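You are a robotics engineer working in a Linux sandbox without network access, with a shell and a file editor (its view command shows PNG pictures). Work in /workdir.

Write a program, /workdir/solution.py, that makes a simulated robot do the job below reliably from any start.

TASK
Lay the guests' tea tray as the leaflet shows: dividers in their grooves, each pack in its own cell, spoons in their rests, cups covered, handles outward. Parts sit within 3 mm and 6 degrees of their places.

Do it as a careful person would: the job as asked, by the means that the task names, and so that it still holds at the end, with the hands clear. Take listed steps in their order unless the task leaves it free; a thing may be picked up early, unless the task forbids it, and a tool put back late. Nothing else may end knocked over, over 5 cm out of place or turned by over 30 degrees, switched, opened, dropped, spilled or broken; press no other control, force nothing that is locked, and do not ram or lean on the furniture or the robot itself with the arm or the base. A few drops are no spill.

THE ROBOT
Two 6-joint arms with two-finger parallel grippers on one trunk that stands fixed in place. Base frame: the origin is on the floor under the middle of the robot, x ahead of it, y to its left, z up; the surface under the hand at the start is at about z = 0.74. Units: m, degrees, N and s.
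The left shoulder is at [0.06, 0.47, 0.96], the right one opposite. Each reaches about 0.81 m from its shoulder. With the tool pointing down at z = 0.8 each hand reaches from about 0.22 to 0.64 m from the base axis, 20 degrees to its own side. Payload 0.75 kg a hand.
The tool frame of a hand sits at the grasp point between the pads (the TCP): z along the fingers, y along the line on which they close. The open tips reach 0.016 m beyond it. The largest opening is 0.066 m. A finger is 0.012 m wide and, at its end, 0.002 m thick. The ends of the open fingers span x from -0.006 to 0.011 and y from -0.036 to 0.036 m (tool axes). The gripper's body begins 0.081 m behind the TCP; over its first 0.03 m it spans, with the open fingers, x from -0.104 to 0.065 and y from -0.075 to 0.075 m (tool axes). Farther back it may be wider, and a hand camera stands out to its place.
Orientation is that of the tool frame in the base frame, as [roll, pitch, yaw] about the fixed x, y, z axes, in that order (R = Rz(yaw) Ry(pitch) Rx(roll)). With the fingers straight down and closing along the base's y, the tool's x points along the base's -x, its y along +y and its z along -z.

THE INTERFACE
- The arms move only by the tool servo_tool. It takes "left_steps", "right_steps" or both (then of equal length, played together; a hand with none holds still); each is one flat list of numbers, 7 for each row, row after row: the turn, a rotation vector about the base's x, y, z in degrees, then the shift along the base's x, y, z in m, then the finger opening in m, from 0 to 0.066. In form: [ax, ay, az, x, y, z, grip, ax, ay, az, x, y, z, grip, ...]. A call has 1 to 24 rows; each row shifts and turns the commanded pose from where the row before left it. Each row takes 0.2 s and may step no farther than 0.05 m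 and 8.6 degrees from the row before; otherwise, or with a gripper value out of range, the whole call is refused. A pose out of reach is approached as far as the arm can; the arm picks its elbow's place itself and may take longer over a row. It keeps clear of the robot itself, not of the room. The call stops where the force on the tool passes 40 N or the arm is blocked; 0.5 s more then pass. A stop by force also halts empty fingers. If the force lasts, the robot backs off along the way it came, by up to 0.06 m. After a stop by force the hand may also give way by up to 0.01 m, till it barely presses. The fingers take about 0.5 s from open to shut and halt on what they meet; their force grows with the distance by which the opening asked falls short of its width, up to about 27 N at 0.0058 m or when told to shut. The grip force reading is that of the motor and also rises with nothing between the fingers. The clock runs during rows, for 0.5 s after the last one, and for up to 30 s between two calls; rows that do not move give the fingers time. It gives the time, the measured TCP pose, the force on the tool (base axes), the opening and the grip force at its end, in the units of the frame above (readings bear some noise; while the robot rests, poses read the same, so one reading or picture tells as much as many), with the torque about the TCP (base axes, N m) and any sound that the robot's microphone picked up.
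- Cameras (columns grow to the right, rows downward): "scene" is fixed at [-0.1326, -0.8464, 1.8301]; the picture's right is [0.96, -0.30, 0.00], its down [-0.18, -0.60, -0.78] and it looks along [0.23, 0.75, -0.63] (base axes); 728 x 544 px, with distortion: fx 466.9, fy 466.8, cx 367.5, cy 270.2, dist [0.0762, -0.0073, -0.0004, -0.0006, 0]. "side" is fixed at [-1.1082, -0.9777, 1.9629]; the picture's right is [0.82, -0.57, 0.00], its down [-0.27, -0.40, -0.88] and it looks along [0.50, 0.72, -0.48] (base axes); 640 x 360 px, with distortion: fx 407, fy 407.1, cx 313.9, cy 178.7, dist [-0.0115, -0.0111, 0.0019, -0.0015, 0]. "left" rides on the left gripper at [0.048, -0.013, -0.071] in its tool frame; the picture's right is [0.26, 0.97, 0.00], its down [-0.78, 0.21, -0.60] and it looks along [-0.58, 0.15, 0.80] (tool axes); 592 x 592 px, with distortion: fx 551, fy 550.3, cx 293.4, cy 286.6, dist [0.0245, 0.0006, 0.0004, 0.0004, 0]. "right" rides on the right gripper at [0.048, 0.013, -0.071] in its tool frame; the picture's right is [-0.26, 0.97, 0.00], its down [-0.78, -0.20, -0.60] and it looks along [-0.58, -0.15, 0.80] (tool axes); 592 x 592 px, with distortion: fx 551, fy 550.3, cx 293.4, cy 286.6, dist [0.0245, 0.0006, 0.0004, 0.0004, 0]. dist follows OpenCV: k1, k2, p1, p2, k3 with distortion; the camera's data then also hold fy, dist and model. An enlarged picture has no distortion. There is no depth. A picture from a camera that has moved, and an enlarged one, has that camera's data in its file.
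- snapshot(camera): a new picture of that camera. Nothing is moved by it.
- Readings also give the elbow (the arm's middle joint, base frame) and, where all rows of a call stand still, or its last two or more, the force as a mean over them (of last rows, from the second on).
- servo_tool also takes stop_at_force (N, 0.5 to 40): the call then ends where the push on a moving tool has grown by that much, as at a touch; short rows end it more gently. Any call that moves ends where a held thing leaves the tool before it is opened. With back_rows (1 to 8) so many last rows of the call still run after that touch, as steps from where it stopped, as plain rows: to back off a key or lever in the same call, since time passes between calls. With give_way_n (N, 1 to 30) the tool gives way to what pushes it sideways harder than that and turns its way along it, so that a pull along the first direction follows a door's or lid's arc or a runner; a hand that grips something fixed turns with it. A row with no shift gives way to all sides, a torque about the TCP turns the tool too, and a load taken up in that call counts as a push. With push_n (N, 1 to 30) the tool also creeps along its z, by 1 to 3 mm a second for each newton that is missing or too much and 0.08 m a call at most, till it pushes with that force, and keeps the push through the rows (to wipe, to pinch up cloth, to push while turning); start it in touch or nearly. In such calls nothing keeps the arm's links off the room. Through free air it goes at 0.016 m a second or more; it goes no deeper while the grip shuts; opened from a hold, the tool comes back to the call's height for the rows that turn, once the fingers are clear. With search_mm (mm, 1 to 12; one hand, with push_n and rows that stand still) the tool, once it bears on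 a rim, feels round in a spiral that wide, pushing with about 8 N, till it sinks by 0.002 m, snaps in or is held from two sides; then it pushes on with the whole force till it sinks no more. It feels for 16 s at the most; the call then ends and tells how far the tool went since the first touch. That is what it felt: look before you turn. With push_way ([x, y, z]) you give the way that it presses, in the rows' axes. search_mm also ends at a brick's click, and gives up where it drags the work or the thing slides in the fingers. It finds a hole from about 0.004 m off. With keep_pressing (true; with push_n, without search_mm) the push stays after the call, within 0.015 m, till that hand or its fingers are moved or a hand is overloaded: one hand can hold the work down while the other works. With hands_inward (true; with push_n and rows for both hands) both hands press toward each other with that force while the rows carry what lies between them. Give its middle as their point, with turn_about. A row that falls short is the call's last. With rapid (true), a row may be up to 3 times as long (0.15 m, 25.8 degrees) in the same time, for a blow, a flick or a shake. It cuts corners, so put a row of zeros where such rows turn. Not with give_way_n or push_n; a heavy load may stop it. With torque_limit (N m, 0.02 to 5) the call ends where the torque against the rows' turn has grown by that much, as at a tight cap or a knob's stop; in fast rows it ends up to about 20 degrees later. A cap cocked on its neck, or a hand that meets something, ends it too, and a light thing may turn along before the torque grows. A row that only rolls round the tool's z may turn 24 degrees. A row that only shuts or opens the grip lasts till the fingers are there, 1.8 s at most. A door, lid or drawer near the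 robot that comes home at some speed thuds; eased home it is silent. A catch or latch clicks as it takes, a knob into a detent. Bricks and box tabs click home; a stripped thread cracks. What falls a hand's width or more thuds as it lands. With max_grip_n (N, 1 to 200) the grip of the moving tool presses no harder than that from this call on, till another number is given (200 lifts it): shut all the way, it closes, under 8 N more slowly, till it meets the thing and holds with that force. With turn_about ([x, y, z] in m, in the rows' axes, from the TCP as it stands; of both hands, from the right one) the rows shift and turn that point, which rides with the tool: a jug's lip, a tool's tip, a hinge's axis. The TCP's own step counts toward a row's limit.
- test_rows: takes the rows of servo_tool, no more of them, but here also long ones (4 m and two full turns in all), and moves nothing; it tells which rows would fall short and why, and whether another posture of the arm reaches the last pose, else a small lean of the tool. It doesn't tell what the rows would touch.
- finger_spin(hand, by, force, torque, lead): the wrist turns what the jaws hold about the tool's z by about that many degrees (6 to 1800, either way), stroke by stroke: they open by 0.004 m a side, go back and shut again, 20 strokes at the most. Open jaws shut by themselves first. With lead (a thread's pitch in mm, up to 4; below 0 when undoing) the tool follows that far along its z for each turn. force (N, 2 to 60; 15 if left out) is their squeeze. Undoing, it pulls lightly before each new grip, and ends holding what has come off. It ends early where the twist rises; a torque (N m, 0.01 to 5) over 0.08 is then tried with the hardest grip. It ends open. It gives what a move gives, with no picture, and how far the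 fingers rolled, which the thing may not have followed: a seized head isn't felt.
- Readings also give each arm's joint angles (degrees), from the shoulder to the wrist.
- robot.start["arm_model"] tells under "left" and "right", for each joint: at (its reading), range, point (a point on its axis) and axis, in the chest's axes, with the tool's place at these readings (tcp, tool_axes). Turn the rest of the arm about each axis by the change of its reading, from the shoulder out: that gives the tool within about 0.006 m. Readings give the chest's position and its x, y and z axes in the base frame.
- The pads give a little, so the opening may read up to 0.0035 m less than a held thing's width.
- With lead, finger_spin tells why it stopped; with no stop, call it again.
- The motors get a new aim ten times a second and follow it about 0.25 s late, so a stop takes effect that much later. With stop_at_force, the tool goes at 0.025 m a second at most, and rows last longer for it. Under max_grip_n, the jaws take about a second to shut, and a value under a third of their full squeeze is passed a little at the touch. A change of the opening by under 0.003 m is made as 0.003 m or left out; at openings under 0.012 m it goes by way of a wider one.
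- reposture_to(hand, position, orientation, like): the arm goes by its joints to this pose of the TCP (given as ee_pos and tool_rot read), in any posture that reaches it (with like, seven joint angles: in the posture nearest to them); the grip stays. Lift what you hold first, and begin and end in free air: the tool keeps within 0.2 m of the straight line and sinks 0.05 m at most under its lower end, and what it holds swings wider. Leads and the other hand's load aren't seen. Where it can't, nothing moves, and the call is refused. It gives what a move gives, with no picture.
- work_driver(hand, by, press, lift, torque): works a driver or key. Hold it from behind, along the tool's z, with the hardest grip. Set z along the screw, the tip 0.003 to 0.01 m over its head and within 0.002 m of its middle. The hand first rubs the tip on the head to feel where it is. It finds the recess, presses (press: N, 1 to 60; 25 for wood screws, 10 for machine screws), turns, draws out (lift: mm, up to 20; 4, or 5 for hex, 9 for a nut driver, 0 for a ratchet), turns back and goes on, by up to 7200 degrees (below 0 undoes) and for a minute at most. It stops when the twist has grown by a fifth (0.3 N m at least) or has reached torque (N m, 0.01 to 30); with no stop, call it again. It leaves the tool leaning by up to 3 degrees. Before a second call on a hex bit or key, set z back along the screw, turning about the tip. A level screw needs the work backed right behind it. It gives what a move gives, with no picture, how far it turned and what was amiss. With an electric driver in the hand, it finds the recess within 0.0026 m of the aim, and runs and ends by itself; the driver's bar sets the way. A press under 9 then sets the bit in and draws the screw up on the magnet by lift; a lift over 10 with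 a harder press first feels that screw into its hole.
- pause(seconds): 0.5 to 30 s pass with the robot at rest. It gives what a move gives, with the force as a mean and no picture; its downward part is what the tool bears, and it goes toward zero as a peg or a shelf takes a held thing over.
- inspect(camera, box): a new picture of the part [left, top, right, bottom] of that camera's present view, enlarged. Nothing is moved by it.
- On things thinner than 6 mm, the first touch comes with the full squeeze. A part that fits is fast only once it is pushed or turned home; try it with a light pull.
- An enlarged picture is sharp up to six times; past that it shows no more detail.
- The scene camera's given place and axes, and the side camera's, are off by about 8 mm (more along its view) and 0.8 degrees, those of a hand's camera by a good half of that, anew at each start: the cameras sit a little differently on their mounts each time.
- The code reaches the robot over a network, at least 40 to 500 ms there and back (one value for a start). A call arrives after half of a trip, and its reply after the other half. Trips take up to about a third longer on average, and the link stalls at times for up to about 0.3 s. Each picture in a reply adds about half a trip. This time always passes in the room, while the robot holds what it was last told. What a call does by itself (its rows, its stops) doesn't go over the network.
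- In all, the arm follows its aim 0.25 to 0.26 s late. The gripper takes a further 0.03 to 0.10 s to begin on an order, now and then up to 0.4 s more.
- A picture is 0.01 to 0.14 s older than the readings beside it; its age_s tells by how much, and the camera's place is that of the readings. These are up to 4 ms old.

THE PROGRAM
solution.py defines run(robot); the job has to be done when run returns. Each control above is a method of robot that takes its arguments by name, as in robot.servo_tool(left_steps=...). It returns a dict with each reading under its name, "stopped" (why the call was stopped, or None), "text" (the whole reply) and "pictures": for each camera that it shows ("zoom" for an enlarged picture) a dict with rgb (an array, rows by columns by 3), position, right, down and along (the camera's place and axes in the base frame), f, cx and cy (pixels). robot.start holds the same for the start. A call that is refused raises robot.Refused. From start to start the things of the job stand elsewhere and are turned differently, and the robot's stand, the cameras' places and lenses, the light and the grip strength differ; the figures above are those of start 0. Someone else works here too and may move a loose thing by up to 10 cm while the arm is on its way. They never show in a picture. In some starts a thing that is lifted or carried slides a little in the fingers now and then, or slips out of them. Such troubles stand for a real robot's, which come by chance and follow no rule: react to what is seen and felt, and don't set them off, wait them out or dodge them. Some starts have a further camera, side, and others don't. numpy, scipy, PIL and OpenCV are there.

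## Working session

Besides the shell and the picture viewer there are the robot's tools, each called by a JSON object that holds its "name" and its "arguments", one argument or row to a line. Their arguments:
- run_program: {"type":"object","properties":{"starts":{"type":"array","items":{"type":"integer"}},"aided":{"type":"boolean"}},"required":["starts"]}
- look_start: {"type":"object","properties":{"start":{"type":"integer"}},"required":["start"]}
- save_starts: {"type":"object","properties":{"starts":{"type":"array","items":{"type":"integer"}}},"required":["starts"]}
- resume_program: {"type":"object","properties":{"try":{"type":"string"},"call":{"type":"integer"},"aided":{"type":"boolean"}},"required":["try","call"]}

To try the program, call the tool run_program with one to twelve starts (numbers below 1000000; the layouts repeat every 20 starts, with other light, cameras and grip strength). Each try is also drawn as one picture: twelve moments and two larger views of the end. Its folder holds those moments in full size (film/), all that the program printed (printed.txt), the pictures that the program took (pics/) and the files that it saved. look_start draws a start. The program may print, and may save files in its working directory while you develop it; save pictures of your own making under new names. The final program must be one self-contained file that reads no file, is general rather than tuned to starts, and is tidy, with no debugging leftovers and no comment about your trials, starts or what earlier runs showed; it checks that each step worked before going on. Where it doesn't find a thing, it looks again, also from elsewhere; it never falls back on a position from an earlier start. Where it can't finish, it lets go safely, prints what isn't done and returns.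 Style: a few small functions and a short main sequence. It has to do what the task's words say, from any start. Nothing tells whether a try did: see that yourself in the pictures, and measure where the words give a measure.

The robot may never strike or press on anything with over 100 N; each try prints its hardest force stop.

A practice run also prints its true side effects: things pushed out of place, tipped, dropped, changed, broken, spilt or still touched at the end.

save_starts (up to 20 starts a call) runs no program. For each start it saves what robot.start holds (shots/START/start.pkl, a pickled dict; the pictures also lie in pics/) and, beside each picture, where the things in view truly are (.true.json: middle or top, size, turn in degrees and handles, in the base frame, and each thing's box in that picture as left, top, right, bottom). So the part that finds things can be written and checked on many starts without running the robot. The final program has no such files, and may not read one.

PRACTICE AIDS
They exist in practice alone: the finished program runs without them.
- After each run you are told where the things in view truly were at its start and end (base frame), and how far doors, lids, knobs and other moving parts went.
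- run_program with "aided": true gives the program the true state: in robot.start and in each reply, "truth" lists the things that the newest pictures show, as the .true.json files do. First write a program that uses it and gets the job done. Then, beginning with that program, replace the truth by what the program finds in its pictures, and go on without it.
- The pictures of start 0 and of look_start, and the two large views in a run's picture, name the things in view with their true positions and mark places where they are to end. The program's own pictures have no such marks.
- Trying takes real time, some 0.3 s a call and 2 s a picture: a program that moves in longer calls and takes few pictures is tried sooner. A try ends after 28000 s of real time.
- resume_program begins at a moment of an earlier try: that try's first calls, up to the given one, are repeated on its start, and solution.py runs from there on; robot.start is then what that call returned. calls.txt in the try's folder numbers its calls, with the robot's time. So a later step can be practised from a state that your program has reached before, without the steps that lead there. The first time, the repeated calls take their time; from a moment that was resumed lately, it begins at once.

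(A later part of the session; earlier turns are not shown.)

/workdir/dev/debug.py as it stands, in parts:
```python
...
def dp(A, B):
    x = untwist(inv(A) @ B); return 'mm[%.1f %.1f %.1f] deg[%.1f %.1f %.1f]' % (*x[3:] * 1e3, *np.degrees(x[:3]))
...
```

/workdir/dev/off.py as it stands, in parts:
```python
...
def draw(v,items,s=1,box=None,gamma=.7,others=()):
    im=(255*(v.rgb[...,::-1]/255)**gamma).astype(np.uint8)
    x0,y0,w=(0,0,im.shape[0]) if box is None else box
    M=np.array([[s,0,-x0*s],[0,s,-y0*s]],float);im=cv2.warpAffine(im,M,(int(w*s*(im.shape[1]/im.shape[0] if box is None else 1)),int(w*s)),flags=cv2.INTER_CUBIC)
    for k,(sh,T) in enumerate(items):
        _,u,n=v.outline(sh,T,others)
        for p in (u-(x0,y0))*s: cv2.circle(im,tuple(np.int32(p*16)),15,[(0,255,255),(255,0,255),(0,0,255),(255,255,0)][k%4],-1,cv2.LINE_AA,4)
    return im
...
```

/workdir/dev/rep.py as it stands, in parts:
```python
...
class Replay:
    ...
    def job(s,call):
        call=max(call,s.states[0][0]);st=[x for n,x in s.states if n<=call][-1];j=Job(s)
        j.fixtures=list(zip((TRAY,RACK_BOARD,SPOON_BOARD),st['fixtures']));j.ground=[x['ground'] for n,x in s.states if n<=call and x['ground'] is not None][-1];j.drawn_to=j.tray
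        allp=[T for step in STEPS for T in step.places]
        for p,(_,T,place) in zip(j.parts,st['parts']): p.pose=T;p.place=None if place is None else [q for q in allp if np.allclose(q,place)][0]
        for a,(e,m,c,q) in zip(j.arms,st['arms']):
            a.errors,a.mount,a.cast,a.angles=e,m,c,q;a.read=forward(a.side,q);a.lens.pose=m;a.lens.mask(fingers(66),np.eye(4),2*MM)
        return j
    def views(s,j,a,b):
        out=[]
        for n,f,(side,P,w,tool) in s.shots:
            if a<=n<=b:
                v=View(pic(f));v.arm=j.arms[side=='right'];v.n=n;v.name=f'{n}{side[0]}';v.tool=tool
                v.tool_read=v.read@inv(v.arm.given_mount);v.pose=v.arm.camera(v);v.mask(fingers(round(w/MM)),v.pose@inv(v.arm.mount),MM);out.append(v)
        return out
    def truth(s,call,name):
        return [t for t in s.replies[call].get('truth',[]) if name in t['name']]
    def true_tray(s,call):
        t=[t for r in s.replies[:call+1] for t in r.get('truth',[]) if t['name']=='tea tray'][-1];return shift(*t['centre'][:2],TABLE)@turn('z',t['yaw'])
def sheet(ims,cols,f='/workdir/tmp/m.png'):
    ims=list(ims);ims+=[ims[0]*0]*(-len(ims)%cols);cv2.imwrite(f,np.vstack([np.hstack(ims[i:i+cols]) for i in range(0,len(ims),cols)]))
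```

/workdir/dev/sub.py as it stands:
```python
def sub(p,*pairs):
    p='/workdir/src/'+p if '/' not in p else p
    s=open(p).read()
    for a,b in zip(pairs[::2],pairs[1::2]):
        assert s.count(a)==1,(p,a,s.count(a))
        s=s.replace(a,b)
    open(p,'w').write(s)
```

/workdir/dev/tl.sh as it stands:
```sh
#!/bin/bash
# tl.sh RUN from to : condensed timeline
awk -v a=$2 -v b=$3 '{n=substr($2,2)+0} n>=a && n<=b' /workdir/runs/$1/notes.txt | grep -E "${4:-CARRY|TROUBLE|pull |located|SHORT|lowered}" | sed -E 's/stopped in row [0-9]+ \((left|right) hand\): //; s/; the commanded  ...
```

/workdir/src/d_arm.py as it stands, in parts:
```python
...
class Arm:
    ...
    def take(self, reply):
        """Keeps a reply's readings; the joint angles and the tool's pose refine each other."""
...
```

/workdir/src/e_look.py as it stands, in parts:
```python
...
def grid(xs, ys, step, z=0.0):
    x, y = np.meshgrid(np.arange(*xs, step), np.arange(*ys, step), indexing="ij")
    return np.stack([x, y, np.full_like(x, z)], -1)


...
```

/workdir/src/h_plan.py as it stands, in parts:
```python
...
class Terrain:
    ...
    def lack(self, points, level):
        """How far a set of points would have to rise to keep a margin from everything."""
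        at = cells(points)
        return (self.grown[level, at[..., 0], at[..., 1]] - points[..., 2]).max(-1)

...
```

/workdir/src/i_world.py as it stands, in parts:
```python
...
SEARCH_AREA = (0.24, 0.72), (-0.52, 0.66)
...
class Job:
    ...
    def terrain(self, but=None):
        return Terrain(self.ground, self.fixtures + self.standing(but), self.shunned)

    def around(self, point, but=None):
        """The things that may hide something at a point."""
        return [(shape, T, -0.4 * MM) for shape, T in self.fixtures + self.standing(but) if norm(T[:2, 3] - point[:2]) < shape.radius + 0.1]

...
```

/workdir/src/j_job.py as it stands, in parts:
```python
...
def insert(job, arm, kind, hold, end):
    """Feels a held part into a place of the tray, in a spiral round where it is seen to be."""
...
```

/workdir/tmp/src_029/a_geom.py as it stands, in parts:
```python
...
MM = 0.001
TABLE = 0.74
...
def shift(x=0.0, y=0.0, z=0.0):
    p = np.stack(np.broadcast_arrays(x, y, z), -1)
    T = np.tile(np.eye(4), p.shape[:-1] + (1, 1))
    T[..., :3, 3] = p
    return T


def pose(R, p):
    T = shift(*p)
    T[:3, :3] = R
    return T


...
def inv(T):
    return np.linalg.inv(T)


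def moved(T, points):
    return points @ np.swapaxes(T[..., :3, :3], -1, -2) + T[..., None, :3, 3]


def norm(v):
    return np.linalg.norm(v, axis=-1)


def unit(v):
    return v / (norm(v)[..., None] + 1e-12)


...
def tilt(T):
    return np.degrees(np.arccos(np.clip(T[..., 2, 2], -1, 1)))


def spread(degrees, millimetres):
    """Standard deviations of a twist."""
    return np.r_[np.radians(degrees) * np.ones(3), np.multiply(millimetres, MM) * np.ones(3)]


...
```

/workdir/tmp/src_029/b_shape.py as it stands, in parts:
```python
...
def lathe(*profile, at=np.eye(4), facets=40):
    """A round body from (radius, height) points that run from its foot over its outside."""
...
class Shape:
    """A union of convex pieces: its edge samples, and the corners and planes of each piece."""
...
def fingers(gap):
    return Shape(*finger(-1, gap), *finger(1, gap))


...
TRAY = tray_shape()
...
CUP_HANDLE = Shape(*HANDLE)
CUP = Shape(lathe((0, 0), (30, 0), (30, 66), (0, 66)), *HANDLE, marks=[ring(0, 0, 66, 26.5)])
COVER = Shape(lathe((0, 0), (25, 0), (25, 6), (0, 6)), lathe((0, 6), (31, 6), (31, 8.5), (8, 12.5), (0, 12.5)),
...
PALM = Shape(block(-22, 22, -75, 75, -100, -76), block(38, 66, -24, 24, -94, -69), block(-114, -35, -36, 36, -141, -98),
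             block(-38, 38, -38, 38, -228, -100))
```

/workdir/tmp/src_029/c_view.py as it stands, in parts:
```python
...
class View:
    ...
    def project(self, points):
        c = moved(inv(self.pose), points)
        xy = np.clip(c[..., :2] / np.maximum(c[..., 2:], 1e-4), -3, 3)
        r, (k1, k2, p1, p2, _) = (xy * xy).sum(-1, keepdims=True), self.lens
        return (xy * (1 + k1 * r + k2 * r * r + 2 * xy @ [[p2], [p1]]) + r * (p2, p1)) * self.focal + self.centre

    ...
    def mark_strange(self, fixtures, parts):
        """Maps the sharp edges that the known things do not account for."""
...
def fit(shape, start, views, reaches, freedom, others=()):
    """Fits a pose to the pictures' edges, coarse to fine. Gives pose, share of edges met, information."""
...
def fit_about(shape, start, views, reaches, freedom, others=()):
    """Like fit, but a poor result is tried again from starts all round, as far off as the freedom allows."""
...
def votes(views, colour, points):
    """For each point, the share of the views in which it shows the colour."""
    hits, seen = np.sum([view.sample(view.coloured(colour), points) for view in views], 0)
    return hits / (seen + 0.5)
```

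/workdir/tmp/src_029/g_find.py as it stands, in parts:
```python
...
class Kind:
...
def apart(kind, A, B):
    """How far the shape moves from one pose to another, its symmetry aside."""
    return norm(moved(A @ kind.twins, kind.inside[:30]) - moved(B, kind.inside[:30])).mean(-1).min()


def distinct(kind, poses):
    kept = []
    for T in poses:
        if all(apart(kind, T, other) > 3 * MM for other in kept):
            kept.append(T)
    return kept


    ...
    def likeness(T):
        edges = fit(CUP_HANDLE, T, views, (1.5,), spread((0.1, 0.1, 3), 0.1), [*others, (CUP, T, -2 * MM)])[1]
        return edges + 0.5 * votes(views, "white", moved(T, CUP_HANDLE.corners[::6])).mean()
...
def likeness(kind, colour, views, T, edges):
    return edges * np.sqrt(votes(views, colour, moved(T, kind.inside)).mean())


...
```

```bash
cd /workdir && dev/tl.sh 031_start14 500 1200 "CARRY|TROUBLE|located|SHORT|lowered|watched|REVIEW" 150
```

```text
#512 watched 0.71 apart 0.74 mm[-0.1 0.6 -0.9] deg[0.2 0.7 0.4]
#519 lowered to 0.71 try 1 mm[0.0 -5.8 0.8] deg[0.0 0.4 0.7]
#523 watched 0.74 apart 0.78 mm[-0.1 0.4 -0.2] deg[-0.2 -0.8 -0.9]
#523 lowered spoon 0 mm[0.0 -5.5 0.6] deg[-0.4 -0.2 -0.3]
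#533 watched 0.72 apart 0.73 mm[0.1 0.4 -0.4] deg[0.2 1.5 0.1]
#533 lowered spoon 1 mm[0.2 -0.4 1.0] deg[-0.2 0.9 -0.3]
#536 CARRY spoon right 1.55 [ 0.37 -0.23] 1.37 [0.36 0.01] 0.00 lean [7.89 8. ] 9 
#546 TROUBLE in put the held thing left the tool 0.00 [ 350.99 -105.75 801.1 ]
#548 TROUBLE ('spoon',) the held thing left the tool
#548 REVIEW [ 0.35 -0.11]
#559 REVIEW [ 0.37 -0.17]
#567 REVIEW [ 0.37 -0.39]
#575 REVIEW [ 0.58 -0.17]
#583 REVIEW [ 0.58 -0.39]
#591 REVIEW [0.37 0.06]
#601 REVIEW [0.58 0.06]
#609 REVIEW [0.37 0.29]
#617 REVIEW [0.58 0.29]
#625 REVIEW [0.37 0.52]
#633 REVIEW [0.58 0.52]
#642 REVIEW [0.41 0.06]
#650 REVIEW [0.41 0.06]
#658 REVIEW [0.41 0.06]
#667 CARRY cup right 4.87 [ 0.57 -0.31] 0.21 [0.37 0.17] 0.00 lean [39.79 40. ] 60 
#691 watched 0.60 apart 0.69 mm[-1.7 0.6 0.6] deg[-0.3 1.6 0.5]
#705 lowered to 1.14 try 1 mm[1.1 -1.9 1.1] deg[-0.4 -0.4 0.1]
#708 CARRY cup right 1.80 [ 0.59 -0.14] 0.15 [ 0.37 -0.04] 0.00 lean [16.01 16. ] 60 
#726 watched 0.56 apart 0.63 mm[-0.4 -0.5 2.1] deg[-0.1 -0.2 -0.3]
#733 lowered to 3.04 try 1 mm[-1.2 0.6 3.0] deg[0.1 0.4 -0.2]
#762 watched 0.70 apart 0.85 mm[1.1 -0.2 -2.5] deg[0.1 -0.5 -0.2]
#807 watched 0.69 apart 0.62 mm[0.1 -0.1 -0.0] deg[-0.1 -0.4 -0.2]
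#842 watched 0.71 apart 0.85 mm[0.3 0.1 -0.0] deg[0.1 0.0 -0.3]
#886 watched 0.69 apart 0.62 mm[-0.1 -0.5 0.2] deg[-0.0 -0.0 -0.1]
#925 TROUBLE in put it does not go in 58.10 [372.52 -38.35 817.86]
#932 TROUBLE ('cup',) it does not go in
#932 REVIEW [ 0.37 -0.04]
#940 CARRY cup right 2.04 [ 0.59 -0.14] 0.15 [ 0.37 -0.04] 0.00 lean [15.91 16. ] 60 
#956 watched 0.54 apart 0.84 mm[3.0 0.9 2.6] deg[0.1 -0.9 -0.1]
#963 lowered to 2.29 try 1 mm[-0.6 -1.2 2.3] deg[-0.2 0.1 -0.1]
#966 REVIEW [0.41 0.06]
#977 CARRY cover right 4.39 [ 0.45 -0.33] 0.48 [0.37 0.17] 0.00 lean [39.98 40. ] 16 
#994 watched 0.63 apart 0.92 mm[0.3 0.9 -0.4] deg[-0.1 -0.4 0.0]
#998 lowered to 0.82 try 1 mm[1.6 0.3 0.8] deg[0.1 -0.4 0.1]
#1001 CARRY cover right 0.70 [ 0.3 -0.31] 0.35 [ 0.37 -0.04] 0.00 lean [0.35 0. ] 16 
#1018 watched 0.53 apart 0.75 mm[0.0 0.4 -0.8] deg[-0.1 0.6 0.0]
#1021 lowered to 0.16 try 1 mm[1.0 -0.7 0.2] deg[0.2 -0.2 -0.0]
#1024 REVIEW [0.41 0.06]
#1034 REVIEW [0.41 0.06]
#1042 CARRY spoon left 5.30 [0.36 0.12] 5.04 [0.36 0.11] 12.00 lean [15.52 19.91] 9 
#1059 watched 0.65 apart 0.52 mm[1.2 -0.6 0.6] deg[0.6 -1.7 -0.2]
#1068 lowered to -0.97 try 1 mm[0.3 1.6 -0.9] deg[0.3 0.2 0.0]
#1072 watched 0.70 apart 0.64 mm[-0.3 -0.2 0.2] deg[0.0 -3.5 -0.8]
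#1072 lowered spoon 0 mm[-0.2 1.7 -0.8] deg[0.4 -3.4 -0.6]
#1079 watched 0.70 apart 0.64 mm[0.1 -0.0 0.2] deg[0.3 -0.3 -0.8]
#1079 lowered spoon 1 mm[-0.6 -0.5 1.6] deg[0.6 -4.0 -1.4]
#1082 REVIEW [0.41 0.06]
#1092 REVIEW [0.41 0.06]
```

```bash
cd /workdir && cat > dev/wv.py <<'E'
"""wv.py RUN kindname call..: the two watched views before these calls, with fits"""
from rep import *
R=Replay(sys.argv[1]);shape=globals()[sys.argv[2]];ims=[]
W=[];n=-1
for name,a,r in R.raw:
    if name!='keep': n+=1
    elif a=='watch': W.append((n,r))
for call in map(int,sys.argv[3:]):
    j=R.job(call);vs=[]
    for n,(tool,hold,tray,width,st) in [w for w in W if w[0]<=call][-2:]:
        v=R.views(j,n,n)[0];T=tool@hold
        standing=[(p.kind.shape,P,MM) for p,(_,P,_) in zip(j.parts,st['parts']) if P is not None]
        others=[(fingers(round(width/MM)),tool,MM),(PALM,tool,0),*standing]
        t,score,_=fit_about(TRAY,tray,[v],(18,12,7,4,2,2),spread(0.15,3),[*others,(shape,T,4*MM)]);v.pose=tray@inv(t)@v.pose;vs.append(v)
    T2,s,_=fit_about(shape,T,vs,(14,9,5,3,2,2),spread(1.5,3),[*others,(TRAY,tray,0)]);print(call,s,dp(T,T2),(inv(tray)@T2)[:3,3]*1e3,[(inv(R.true_tray(call))@np.r_[t['centre'],1])[:3]*1e3 for t in R.truth(call,{'CUP':'tea cup','COVER':'cover','SPOON':'spoon'}.get(sys.argv[2],'zz'))])
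    ims+=[cv2.resize(draw(v,[(TRAY,tray),(shape,T2)],others=others),(480,480)) for v in vs]
sheet(ims,min(4,len(ims)))
E
python dev/wv.py 031_start14 CUP 726 956
```

```text
726 0.554266990787935 mm[ 0.2 -1.2 -0.9] deg[-0.   0.  -0.5] [108.711 -40.631  22.865] [array([118.698, -38.934,  56.   ]), array([-120.336,  -39.106,   43.   ])]
956 0.5472275688011603 mm[1.  0.1 1.6] deg[-1.6  1.4  0.2] [111.603 -41.876  24.476] [array([124.749, -41.829,  56.   ]), array([-120.318,  -40.106,   43.   ])]
```

View /workdir/tmp/m.png

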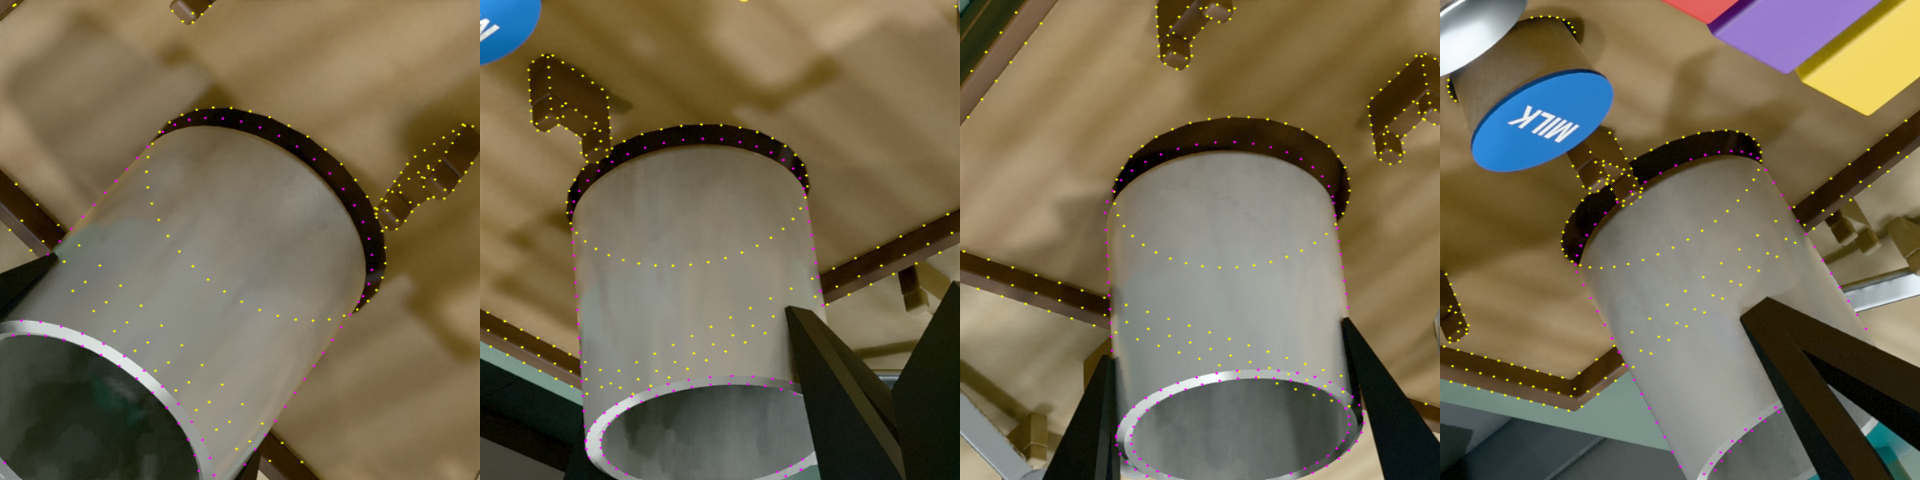

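```bash
cd /workdir && for s in 16 28; do grep -E "CARRY|watched" runs/031_start$s/notes.txt | awk '/CARRY/{n=$4} /watched/{printf "%s:%s:%s ", n,$2,$4}' | sed 's/#//g'; echo; done
```

```text
divider:80:0.62 divider:106:0.63 divider:136:0.69 sugar:178:0.63 coffee:226:0.57 breakfast:257:0.57 green:287:0.52 bottle:333:0.63 milk:376:0.63 milk:418:0.70 spoon:452:0.63 spoon:468:0.71 spoon:488:0.71 spoon:500:0.68 spoon:510:0.63 cup:543:0.50 cup:582:0.46 cup:629:0.53 cup:664:0.39 cup:701:0.38 cup:786:0.49 cup:822:0.48 cup:857:0.49 cup:887:0.51 cup:913:0.61 cover:957:0.70 cover:988:0.49 cover:1029:0.48 cover:1062:0.50 
divider:89:0.66 divider:123:0.70 divider:157:0.67 sugar:197:0.53 coffee:234:0.59 breakfast:265:0.55 green:298:0.61 bottle:339:0.56 milk:381:0.67 milk:410:0.62 spoon:445:0.28 spoon:462:0.66 spoon:472:0.64 spoon:482:0.69 spoon:500:0.67 spoon:508:0.64 spoon:518:0.65 spoon:528:0.64 spoon:557:0.68 spoon:566:0.70 cup:595:0.51 cup:621:0.57 cup:648:0.53 cup:673:0.65 cup:693:0.54 cup:727:0.62 cup:774:0.62 cup:871:0.47 cover:912:0.62 cover:945:0.52 
```

```bash
cd /workdir && sed -i 's/^sheet(ims,min(4,len(ims)))/sheet(ims,min(4,len(ims)))/; s/shape=globals()\[sys.argv\[2\]\];//; s/^for call in map(int,sys.argv\[3:\]):/for arg in sys.argv[2:]:\n    kn,call=arg.split(":");call=int(call);shape=globals()[kn]/; s/.get(sys.argv\[2\],/.get(kn,/; s/(480,480)/(440,440)/' dev/wv.py && python dev/wv.py 031_start28 PACK:197 BOTTLE:339 SPOON:445 COVER:945 
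```

```text
197 0.48132184520531185 mm[-2.1 -0.2  0.8] deg[ 0.6 -0.7  1.6] [-22.935  74.076  73.88 ] []
339 0.6329918887353653 mm[ 2.9  0.6 -0.5] deg[ 0.4 -1.1  0.1] [109.363  67.494  20.716] []
445 0.2889201168093417 mm[ 4.5 -1.8 -0.1] deg[-3.1  1.3  1.2] [-44.911 -47.232  43.338] [array([-48.577, -44.332,  50.   ]), array([276.784, -39.684,  21.   ])]
945 0.47339866014444804 mm[ 0.8 -0.3  0.1] deg[-0.5  0.3 -0.1] [108.634 -39.769  79.603] [array([-108.47 ,  -40.239,   84.   ]), array([108.677, -39.817,  93.   ])]
```

View /workdir/tmp/m.png

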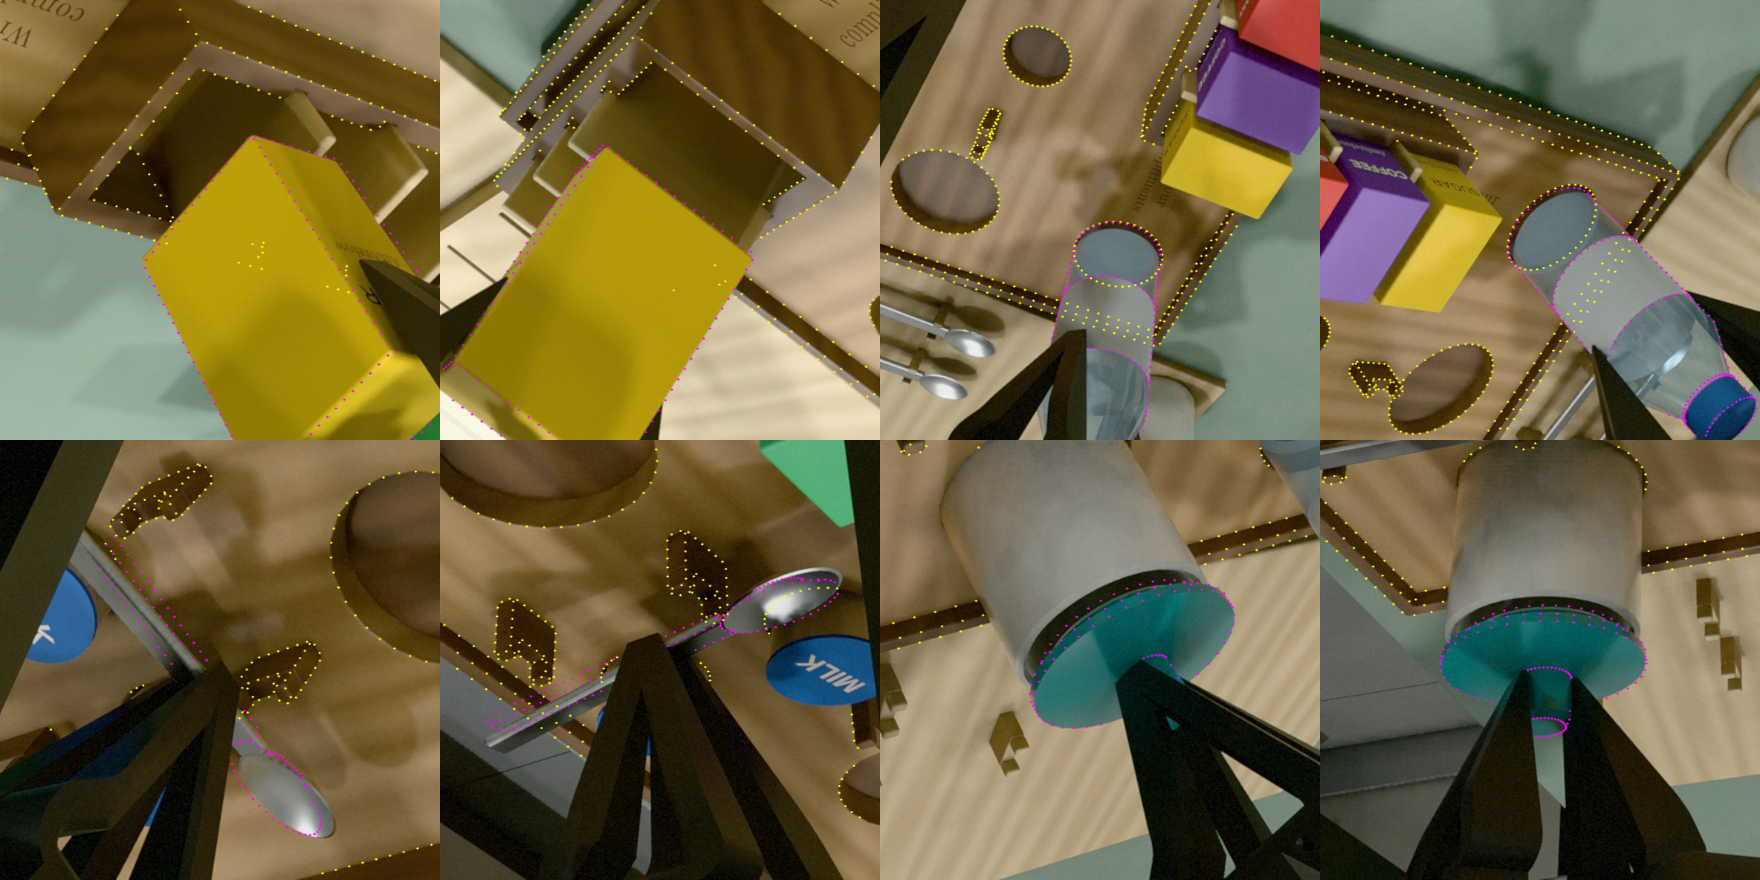

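```bash
cd /workdir && ls runs | sed 's/_start.*//' | uniq -c | tail -14 | tr '\n' ' '; echo; for r in 022 023 024 025 026 027 028 029 031; do python dev/sl.py $r 2>/dev/null | cut -c1-170; done; cat dev/sl.py
```

```text
      1 018       1 019       1 020       2 021       4 022       1 023       6 024       1 025       1 026       1 027       1 028      10 029       4 030       4 031 
024_start2 1004 spoon carry 20 dt 2 way 0.01/0.05 z 92 -> [0.409 0.059 0.022] d 0.02 1 found ['1015  0.67 ']
024_start2 1088 spoon carry 22 dt 42 way 0.06/0.06 z 155 -> [0.409 0.023 0.022] d 0.01 180 found ['1101  0.63 ']
024_start7 104 divider carry 2 dt 4 way 0.22/0.22 z 90 -> [0.363 0.088 0.002] d 0.03 90 found ['114  0.65 ']
024_start8 599 cup carry 13 dt 3 way 0.15/0.38 z 91 -> [ 0.486 -0.324  0.041] d 0.04 0 found ['609  0.57 ']
029_start20 741 cup carry 15 dt 6 way 0.15/0.22 z 124 -> [0.395 0.092 0.071] d 0.04 1 found ['995  0.55 ']
029_start20 982 cup carry 17 dt 3 way 0.00/0.22 z 115 -> [ 0.432 -0.047  0.043] d 0.01 0 found ['995  0.55 ']
029_start24 97 divider carry 2 dt 6 way 0.21/0.34 z 116 -> [0.544 0.316 0.028] d 0.02 11 found ['645  0.55 ']
029_start31 865 cup carry 16 dt 2 way 0.03/0.61 z 114 -> [ 0.614 -0.447  0.041] d 0.02 0 found ['876  0.57 ']
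031_start14 546 spoon carry 12 dt 3 way 0.13/0.24 z 61 -> [ 0.363 -0.182  0.021] d 0.08 34 found []
031_start28 839 cup carry 17 dt 3 way 0.11/0.23 z 98 -> [ 0.527 -0.234  0.041] d 0.08 0 found ['852  0.49 ']
"""sl.py RUN..: slips and how they ended"""
from rep import *
import re
NM={'green tea':'green','breakfast tea':'breakfast','coffee':'coffee pack','cup':'tea cup','sugar':'sugar'}
for d in sorted(sum([glob.glob(f'/workdir/runs/{r}_start*') for r in sys.argv[1:]],[])):
    if not os.path.exists(d+'/notes.txt'): continue
    L=open(d+'/notes.txt').read().splitlines();R=None;nc=0
    for i,l in enumerate(L):
        m=re.search(r'CARRY (.*?) (left|right) [\d.]+ \[(.*?)\] [\d.]+ \[(.*?)\]',l)
        if m: name=m[1];a=np.array(m[3].split(),float);b=np.array(m[4].split(),float);nc+=1
        if 'gripped' in l: t0=float(l.split()[0])
        m=re.search(r'#(\d+) TROUBLE in put.*(left the tool|dropped).*\[(.*)\]',l)
        if m:
            R=R or Replay(d);n=int(m[1]);p=np.array(m[3].split(),float)/1e3
            ts=[t for k in range(n+2,min(n+14,len(R.replies))) for t in R.truth(k,NM.get(name,name))]
            t=min(ts[-12:],key=lambda t:norm(np.array(t['centre'][:2])-p[:2])) if ts else None
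            f=[x for x in L[i:] if 'located '+name in x][:1]
            print(d[14:],n,name,'carry',nc,'dt %.0f'%(float(l.split()[0])-t0),'way %.2f/%.2f'%(norm(p[:2]-a),norm(b-a)),'z %.0f'%(p[2]*1e3-740),'->',(np.array(t['centre'])-(0,0,.74)).round(3) if t else None,'d %.2f'%norm(np.array(t['centre'][:2])-p[:2]) if t else '',t and t.get('tilt',0),'found',[re.sub(r' +',' ',x).split('#')[1].split('[')[0].replace('located '+name,'') for x in f])
```

```bash
cd /workdir && python - <<'E'
import sys; sys.path.insert(0,'dev')
from sub import sub
sub('src/b_shape.py','CUP = Shape(lathe((0, 0), (30, 0), (30, 66), (0, 66))','CUP = Shape(lathe((0, 0), (26.5, 0), (30, 3), (30, 66), (0, 66))')
E
cat > dev/lp.py <<'E'
from scipy.ndimage import gaussian_filter
def likely_poses(kind, colour, views, terrain, area, count=16):
    """Poses of any height and tilt in which a part's sharp edges meet edges that nothing known accounts for."""
    step, rng = 2.5 * MM, np.random.default_rng(0)
    layers = [grid(*area, step, TABLE + z) for z in np.arange(-2 * step, 0.11, step)]
    free = np.dstack([terrain.lack(p[..., None, :], 0) < 4 * MM for p in layers])
    edges, tint = (np.pad(np.float32(free * np.dstack([votes(views, name, p) for p in layers]))[1:-1, 1:-1, 1:-1], 1) for name in ("strange", colour))
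    edges **= 2
    rims = np.float32(rng.permutation(kind.shape.edges[kind.shape.edges[:, 12] > 0, :3])[:48] - kind.middle)
    probes, origin = np.r_[rims, np.float32(kind.inside[:12] - kind.middle)] / np.float32(step), layers[0][0, 0]

    def scores(R, p, edges):
        at = np.int32(probes @ np.float32(R.as_matrix()).swapaxes(1, 2) + np.float32(p[:, None] + 0.5))
        at = np.ravel_multi_index(at.T, edges.shape, mode="clip")
        return edges.take(at[:48]).mean(0) * np.sqrt(tint.take(at[48:]).mean(0) + 0.1)

    soft, found = gaussian_filter(edges, 1.2), []
    weights = np.float64(edges ** 2 * (gaussian_filter(tint, 2) + 0.05)).ravel() + 1e-12
    for _ in range(N1):
        R = Rotation.random(20000, rng)
        p = np.transpose(np.unravel_index(rng.choice(edges.size, len(R), p=weights / weights.sum()), edges.shape)) - R.apply(rng.choice(probes[:48], len(R)))
        best = scores(R, p, soft).argsort()[-N2:]
        found.append(np.c_[R[best].as_quat(), p[best]])
    x = np.vstack(found)
    for field, size in ((soft, 1.5), (soft, 0.7), (gaussian_filter(edges, 0.6), 0.4)):
        best = scores(Rotation.from_quat(x[:, :4]), x[:, 4:], field)
        for _ in range(N3):
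            y = x + size * rng.normal(size=x.shape) * np.r_[np.full(4, 0.04), 1, 1, 1] * rng.uniform(size=(len(x), 1))
            y[:, :4] = unit(y[:, :4])
            new = scores(Rotation.from_quat(y[:, :4]), y[:, 4:], field)
            x, best = np.where((new > best)[:, None], y, x), np.maximum(new, best)
    global DBG; DBG = edges, tint, best
    poses = [pose(Rotation.from_quat(r[:4]).as_matrix(), origin + step * r[4:]) @ shift(*-kind.middle) for r in x[np.argsort(-best)[:150]]]
    return distinct(kind, poses)[:count]
N1, N2, N3 = 15, 40, 50
E
cat > dev/d1.py <<'E'
"""general detector on the drop cases"""
from rep import *
exec(open('/workdir/dev/lp.py').read())
CASES=[('031_start14',548,560,'spoon'),('031_start14',560,568,'spoon'),('029_start20',743,753,'cup'),('029_start24',99,109,'divider'),('029_start24',662,673,'divider'),('024_start7',105,115,'divider'),('024_start2',1005,1016,'spoon'),('024_start2',1090,1102,'spoon'),('031_start28',841,853,'cup'),('029_start31',867,877,'cup')]
NM={'cup':'tea cup'}
ims=[];R=None
for i in map(int,sys.argv[1:]) if sys.argv[1:] else range(len(CASES)):
    run,a,b,name=CASES[i]
    R=R if R and R.run.endswith(run) else Replay(run);j=R.job(b);vs=R.views(j,a,b)[-4:]
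    W=j.tray@inv(R.true_tray(b));ts=[t for k in range(a,b+1) for t in R.truth(k,NM.get(name,name))]
    j0=R.job(a-1);part=[p for p in j.parts if p.name==name and p.pose is None] or [p for p,q in zip(j.parts,j0.parts) if p.name==name and apart(p.kind,p.pose,q.pose if q.pose is not None else np.eye(4))>.01]
    part=part[0];part.pose=None
    cs=[(moved(W,np.array([t['centre']]))[0],t) for t in ts];cs=[(c,t) for c,t in cs if all(norm(moved(P,part.kind.middle[None])[0]-c)>.02 for s,P in j.standing() if s is part.kind.shape)]
    c,t=cs[-1];area=np.array([np.clip(c[k]+np.array([-.13,.17]),*SEARCH_AREA[k]) for k in(0,1)])
    t0=time.time()
    for v in vs: v.mark_strange(j.fixtures,j.standing())
    G=likely_poses(part.kind,part.colour,vs,j.terrain(),area);t1=time.time()
    F=[fit(part.kind.shape,T,vs,(8,5,3,2,1,1),spread(8,4),j.around(T[:3,3])) for T in G]
    mid=lambda T:moved(T,part.kind.middle[None])[0]
    print(i,run,name,len(vs),'truth',c,t.get('tilt'),'%.1f+%.1fs'%(t1-t0,time.time()-t1),'best %.2f'%DBG[2].max(),' '.join('%.0f:%.2f/%.2f/%.0f'%(norm(mid(T)-c)*1e3,s,likeness(part.kind,part.colour,vs,T,s),tilt(T)) for T,s,_ in F[:12]))
    T=max(F,key=lambda f:f[1])[0];e=DBG[0]
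    ims+=[cv2.resize(cv2.cvtColor(np.uint8(255*e.max(2).clip(0,1)),8),(300,300))]+[cv2.resize(draw(v,[(part.kind.shape,T)],300/260,(*(v.project(c)[0]-130),260)),(300,300)) for v in vs[:2]]
sheet(ims,6)
E
python dev/d1.py 2>&1 | tail -14
```

```text
0 031_start14 spoon 4 truth [ 0.367 -0.181  0.761] 34 1.7+0.6s best 0.46 3:0.41/0.31/49 3:0.36/0.27/133 4:0.46/0.37/64 7:0.32/0.24/46 2:0.36/0.28/136 6:0.35/0.28/85 11:0.26/0.19/80 7:0.35/0.26/112 11:0.31/0.23/137 4:0.46/0.37/65 6:0.33/0.26/78 10:0.32/0.24/53
1 031_start14 spoon 4 truth [ 0.367 -0.181  0.761] 34 1.7+0.6s best 0.40 2:0.37/0.30/45 2:0.36/0.29/45 7:0.27/0.23/57 6:0.31/0.25/65 5:0.32/0.26/74 12:0.27/0.21/133 3:0.29/0.23/127 10:0.28/0.23/58 2:0.63/0.55/37 9:0.26/0.20/46 2:0.34/0.29/83 3:0.29/0.24/94
2 029_start20 cup 4 truth [0.403 0.09  0.811] 1 1.8+0.8s best 0.24 11:0.71/0.61/1 11:0.71/0.61/1 11:0.70/0.59/1 18:0.17/0.14/81 11:0.73/0.62/1 12:0.14/0.11/79 11:0.73/0.62/1 27:0.16/0.13/96 11:0.70/0.61/1 19:0.14/0.11/73 19:0.21/0.17/79 11:0.54/0.45/179
3 029_start24 divider 4 truth [0.56  0.299 0.768] 11 1.7+0.3s best 0.33 95:0.14/0.14/145 166:0.35/0.20/162 166:0.44/0.28/157 163:0.33/0.18/160 92:0.34/0.31/170 174:0.30/0.17/87 172:0.39/0.19/92 176:0.32/0.19/139 6:0.42/0.39/100 166:0.28/0.16/16 165:0.34/0.21/20 174:0.32/0.18/139
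4 029_start24 divider 4 truth [0.572 0.293 0.758] 101 1.6+0.3s best 0.42 2:0.81/0.75/101 97:0.23/0.20/162 92:0.46/0.41/87 91:0.43/0.39/91 95:0.32/0.29/166 98:0.24/0.21/167 156:0.41/0.36/157 92:0.34/0.30/159 155:0.43/0.38/154 92:0.46/0.41/88 155:0.45/0.40/98 91:0.32/0.29/156
5 024_start7 divider 4 truth [0.368 0.09  0.742] 90 1.7+0.3s best 0.47 2:0.65/0.54/88 177:0.27/0.22/51 2:0.65/0.53/92 2:0.63/0.53/91 180:0.67/0.55/49 189:0.37/0.29/173 182:0.49/0.40/45 182:0.64/0.52/49 184:0.49/0.40/49 182:0.48/0.39/131 186:0.33/0.27/168 190:0.39/0.31/179
Traceback (most recent call last):
  File "/workdir/dev/d1.py", line 12, in <module>
    part=part[0];part.pose=None
         ~~~~^^^
IndexError: list index out of range
```

```bash
cd /workdir && python - <<'E'
import sys; sys.path.insert(0,'dev')
from sub import sub
sub('dev/d1.py',"part=part[0];part.pose=None","part=part or sorted([p for p in j.parts if p.name==name],key=lambda p:(p.place is not None,norm(p.pose[:2,3]-j.tray[:2,3])));part=part[0];part.pose=None")
E
python dev/d1.py 0 1 2 3 4 5 6 7 8 9 2>&1 | tail -4
```

```text
6 024_start2 spoon 4 truth [0.408 0.077 0.762] 1 2.0+0.8s best 0.38 1:0.68/0.59/2 13:0.33/0.26/25 2:0.63/0.54/20 13:0.44/0.37/5 1:0.68/0.60/2 16:0.24/0.21/78 17:0.30/0.24/167 20:0.28/0.21/82 1:0.68/0.60/2 5:0.33/0.27/15 1:0.51/0.45/177 12:0.26/0.22/19
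7 024_start2 spoon 4 truth [0.358 0.158 0.773] 0 1.8+0.4s best 0.27 54:0.30/0.19/79 48:0.18/0.14/70 48:0.20/0.15/69 46:0.13/0.10/66 38:0.11/0.07/65 51:0.26/0.20/71 41:0.28/0.17/64 52:0.17/0.13/69 41:0.33/0.16/65 50:0.26/0.15/64 49:0.41/0.34/70 43:0.45/0.36/68
8 031_start28 cup 4 truth [ 0.534 -0.227  0.781] 0 2.0+0.6s best 0.36 11:0.61/0.51/0 11:0.59/0.49/0 11:0.59/0.50/0 11:0.59/0.49/0 11:0.57/0.48/0 11:0.63/0.52/0 11:0.61/0.51/0 11:0.62/0.51/0 11:0.63/0.53/0 11:0.63/0.53/0 11:0.60/0.49/0 11:0.54/0.44/0
9 029_start31 cup 4 truth [ 0.672 -0.256  0.779] 11 1.5+0.4s best 0.32 14:0.61/0.49/12 14:0.62/0.50/12 14:0.60/0.48/12 14:0.61/0.49/12 8:0.27/0.22/61 14:0.67/0.54/12 8:0.24/0.19/62 14:0.60/0.48/12 14:0.62/0.50/12 14:0.72/0.60/12 14:0.49/0.40/170 15:0.52/0.42/168
```

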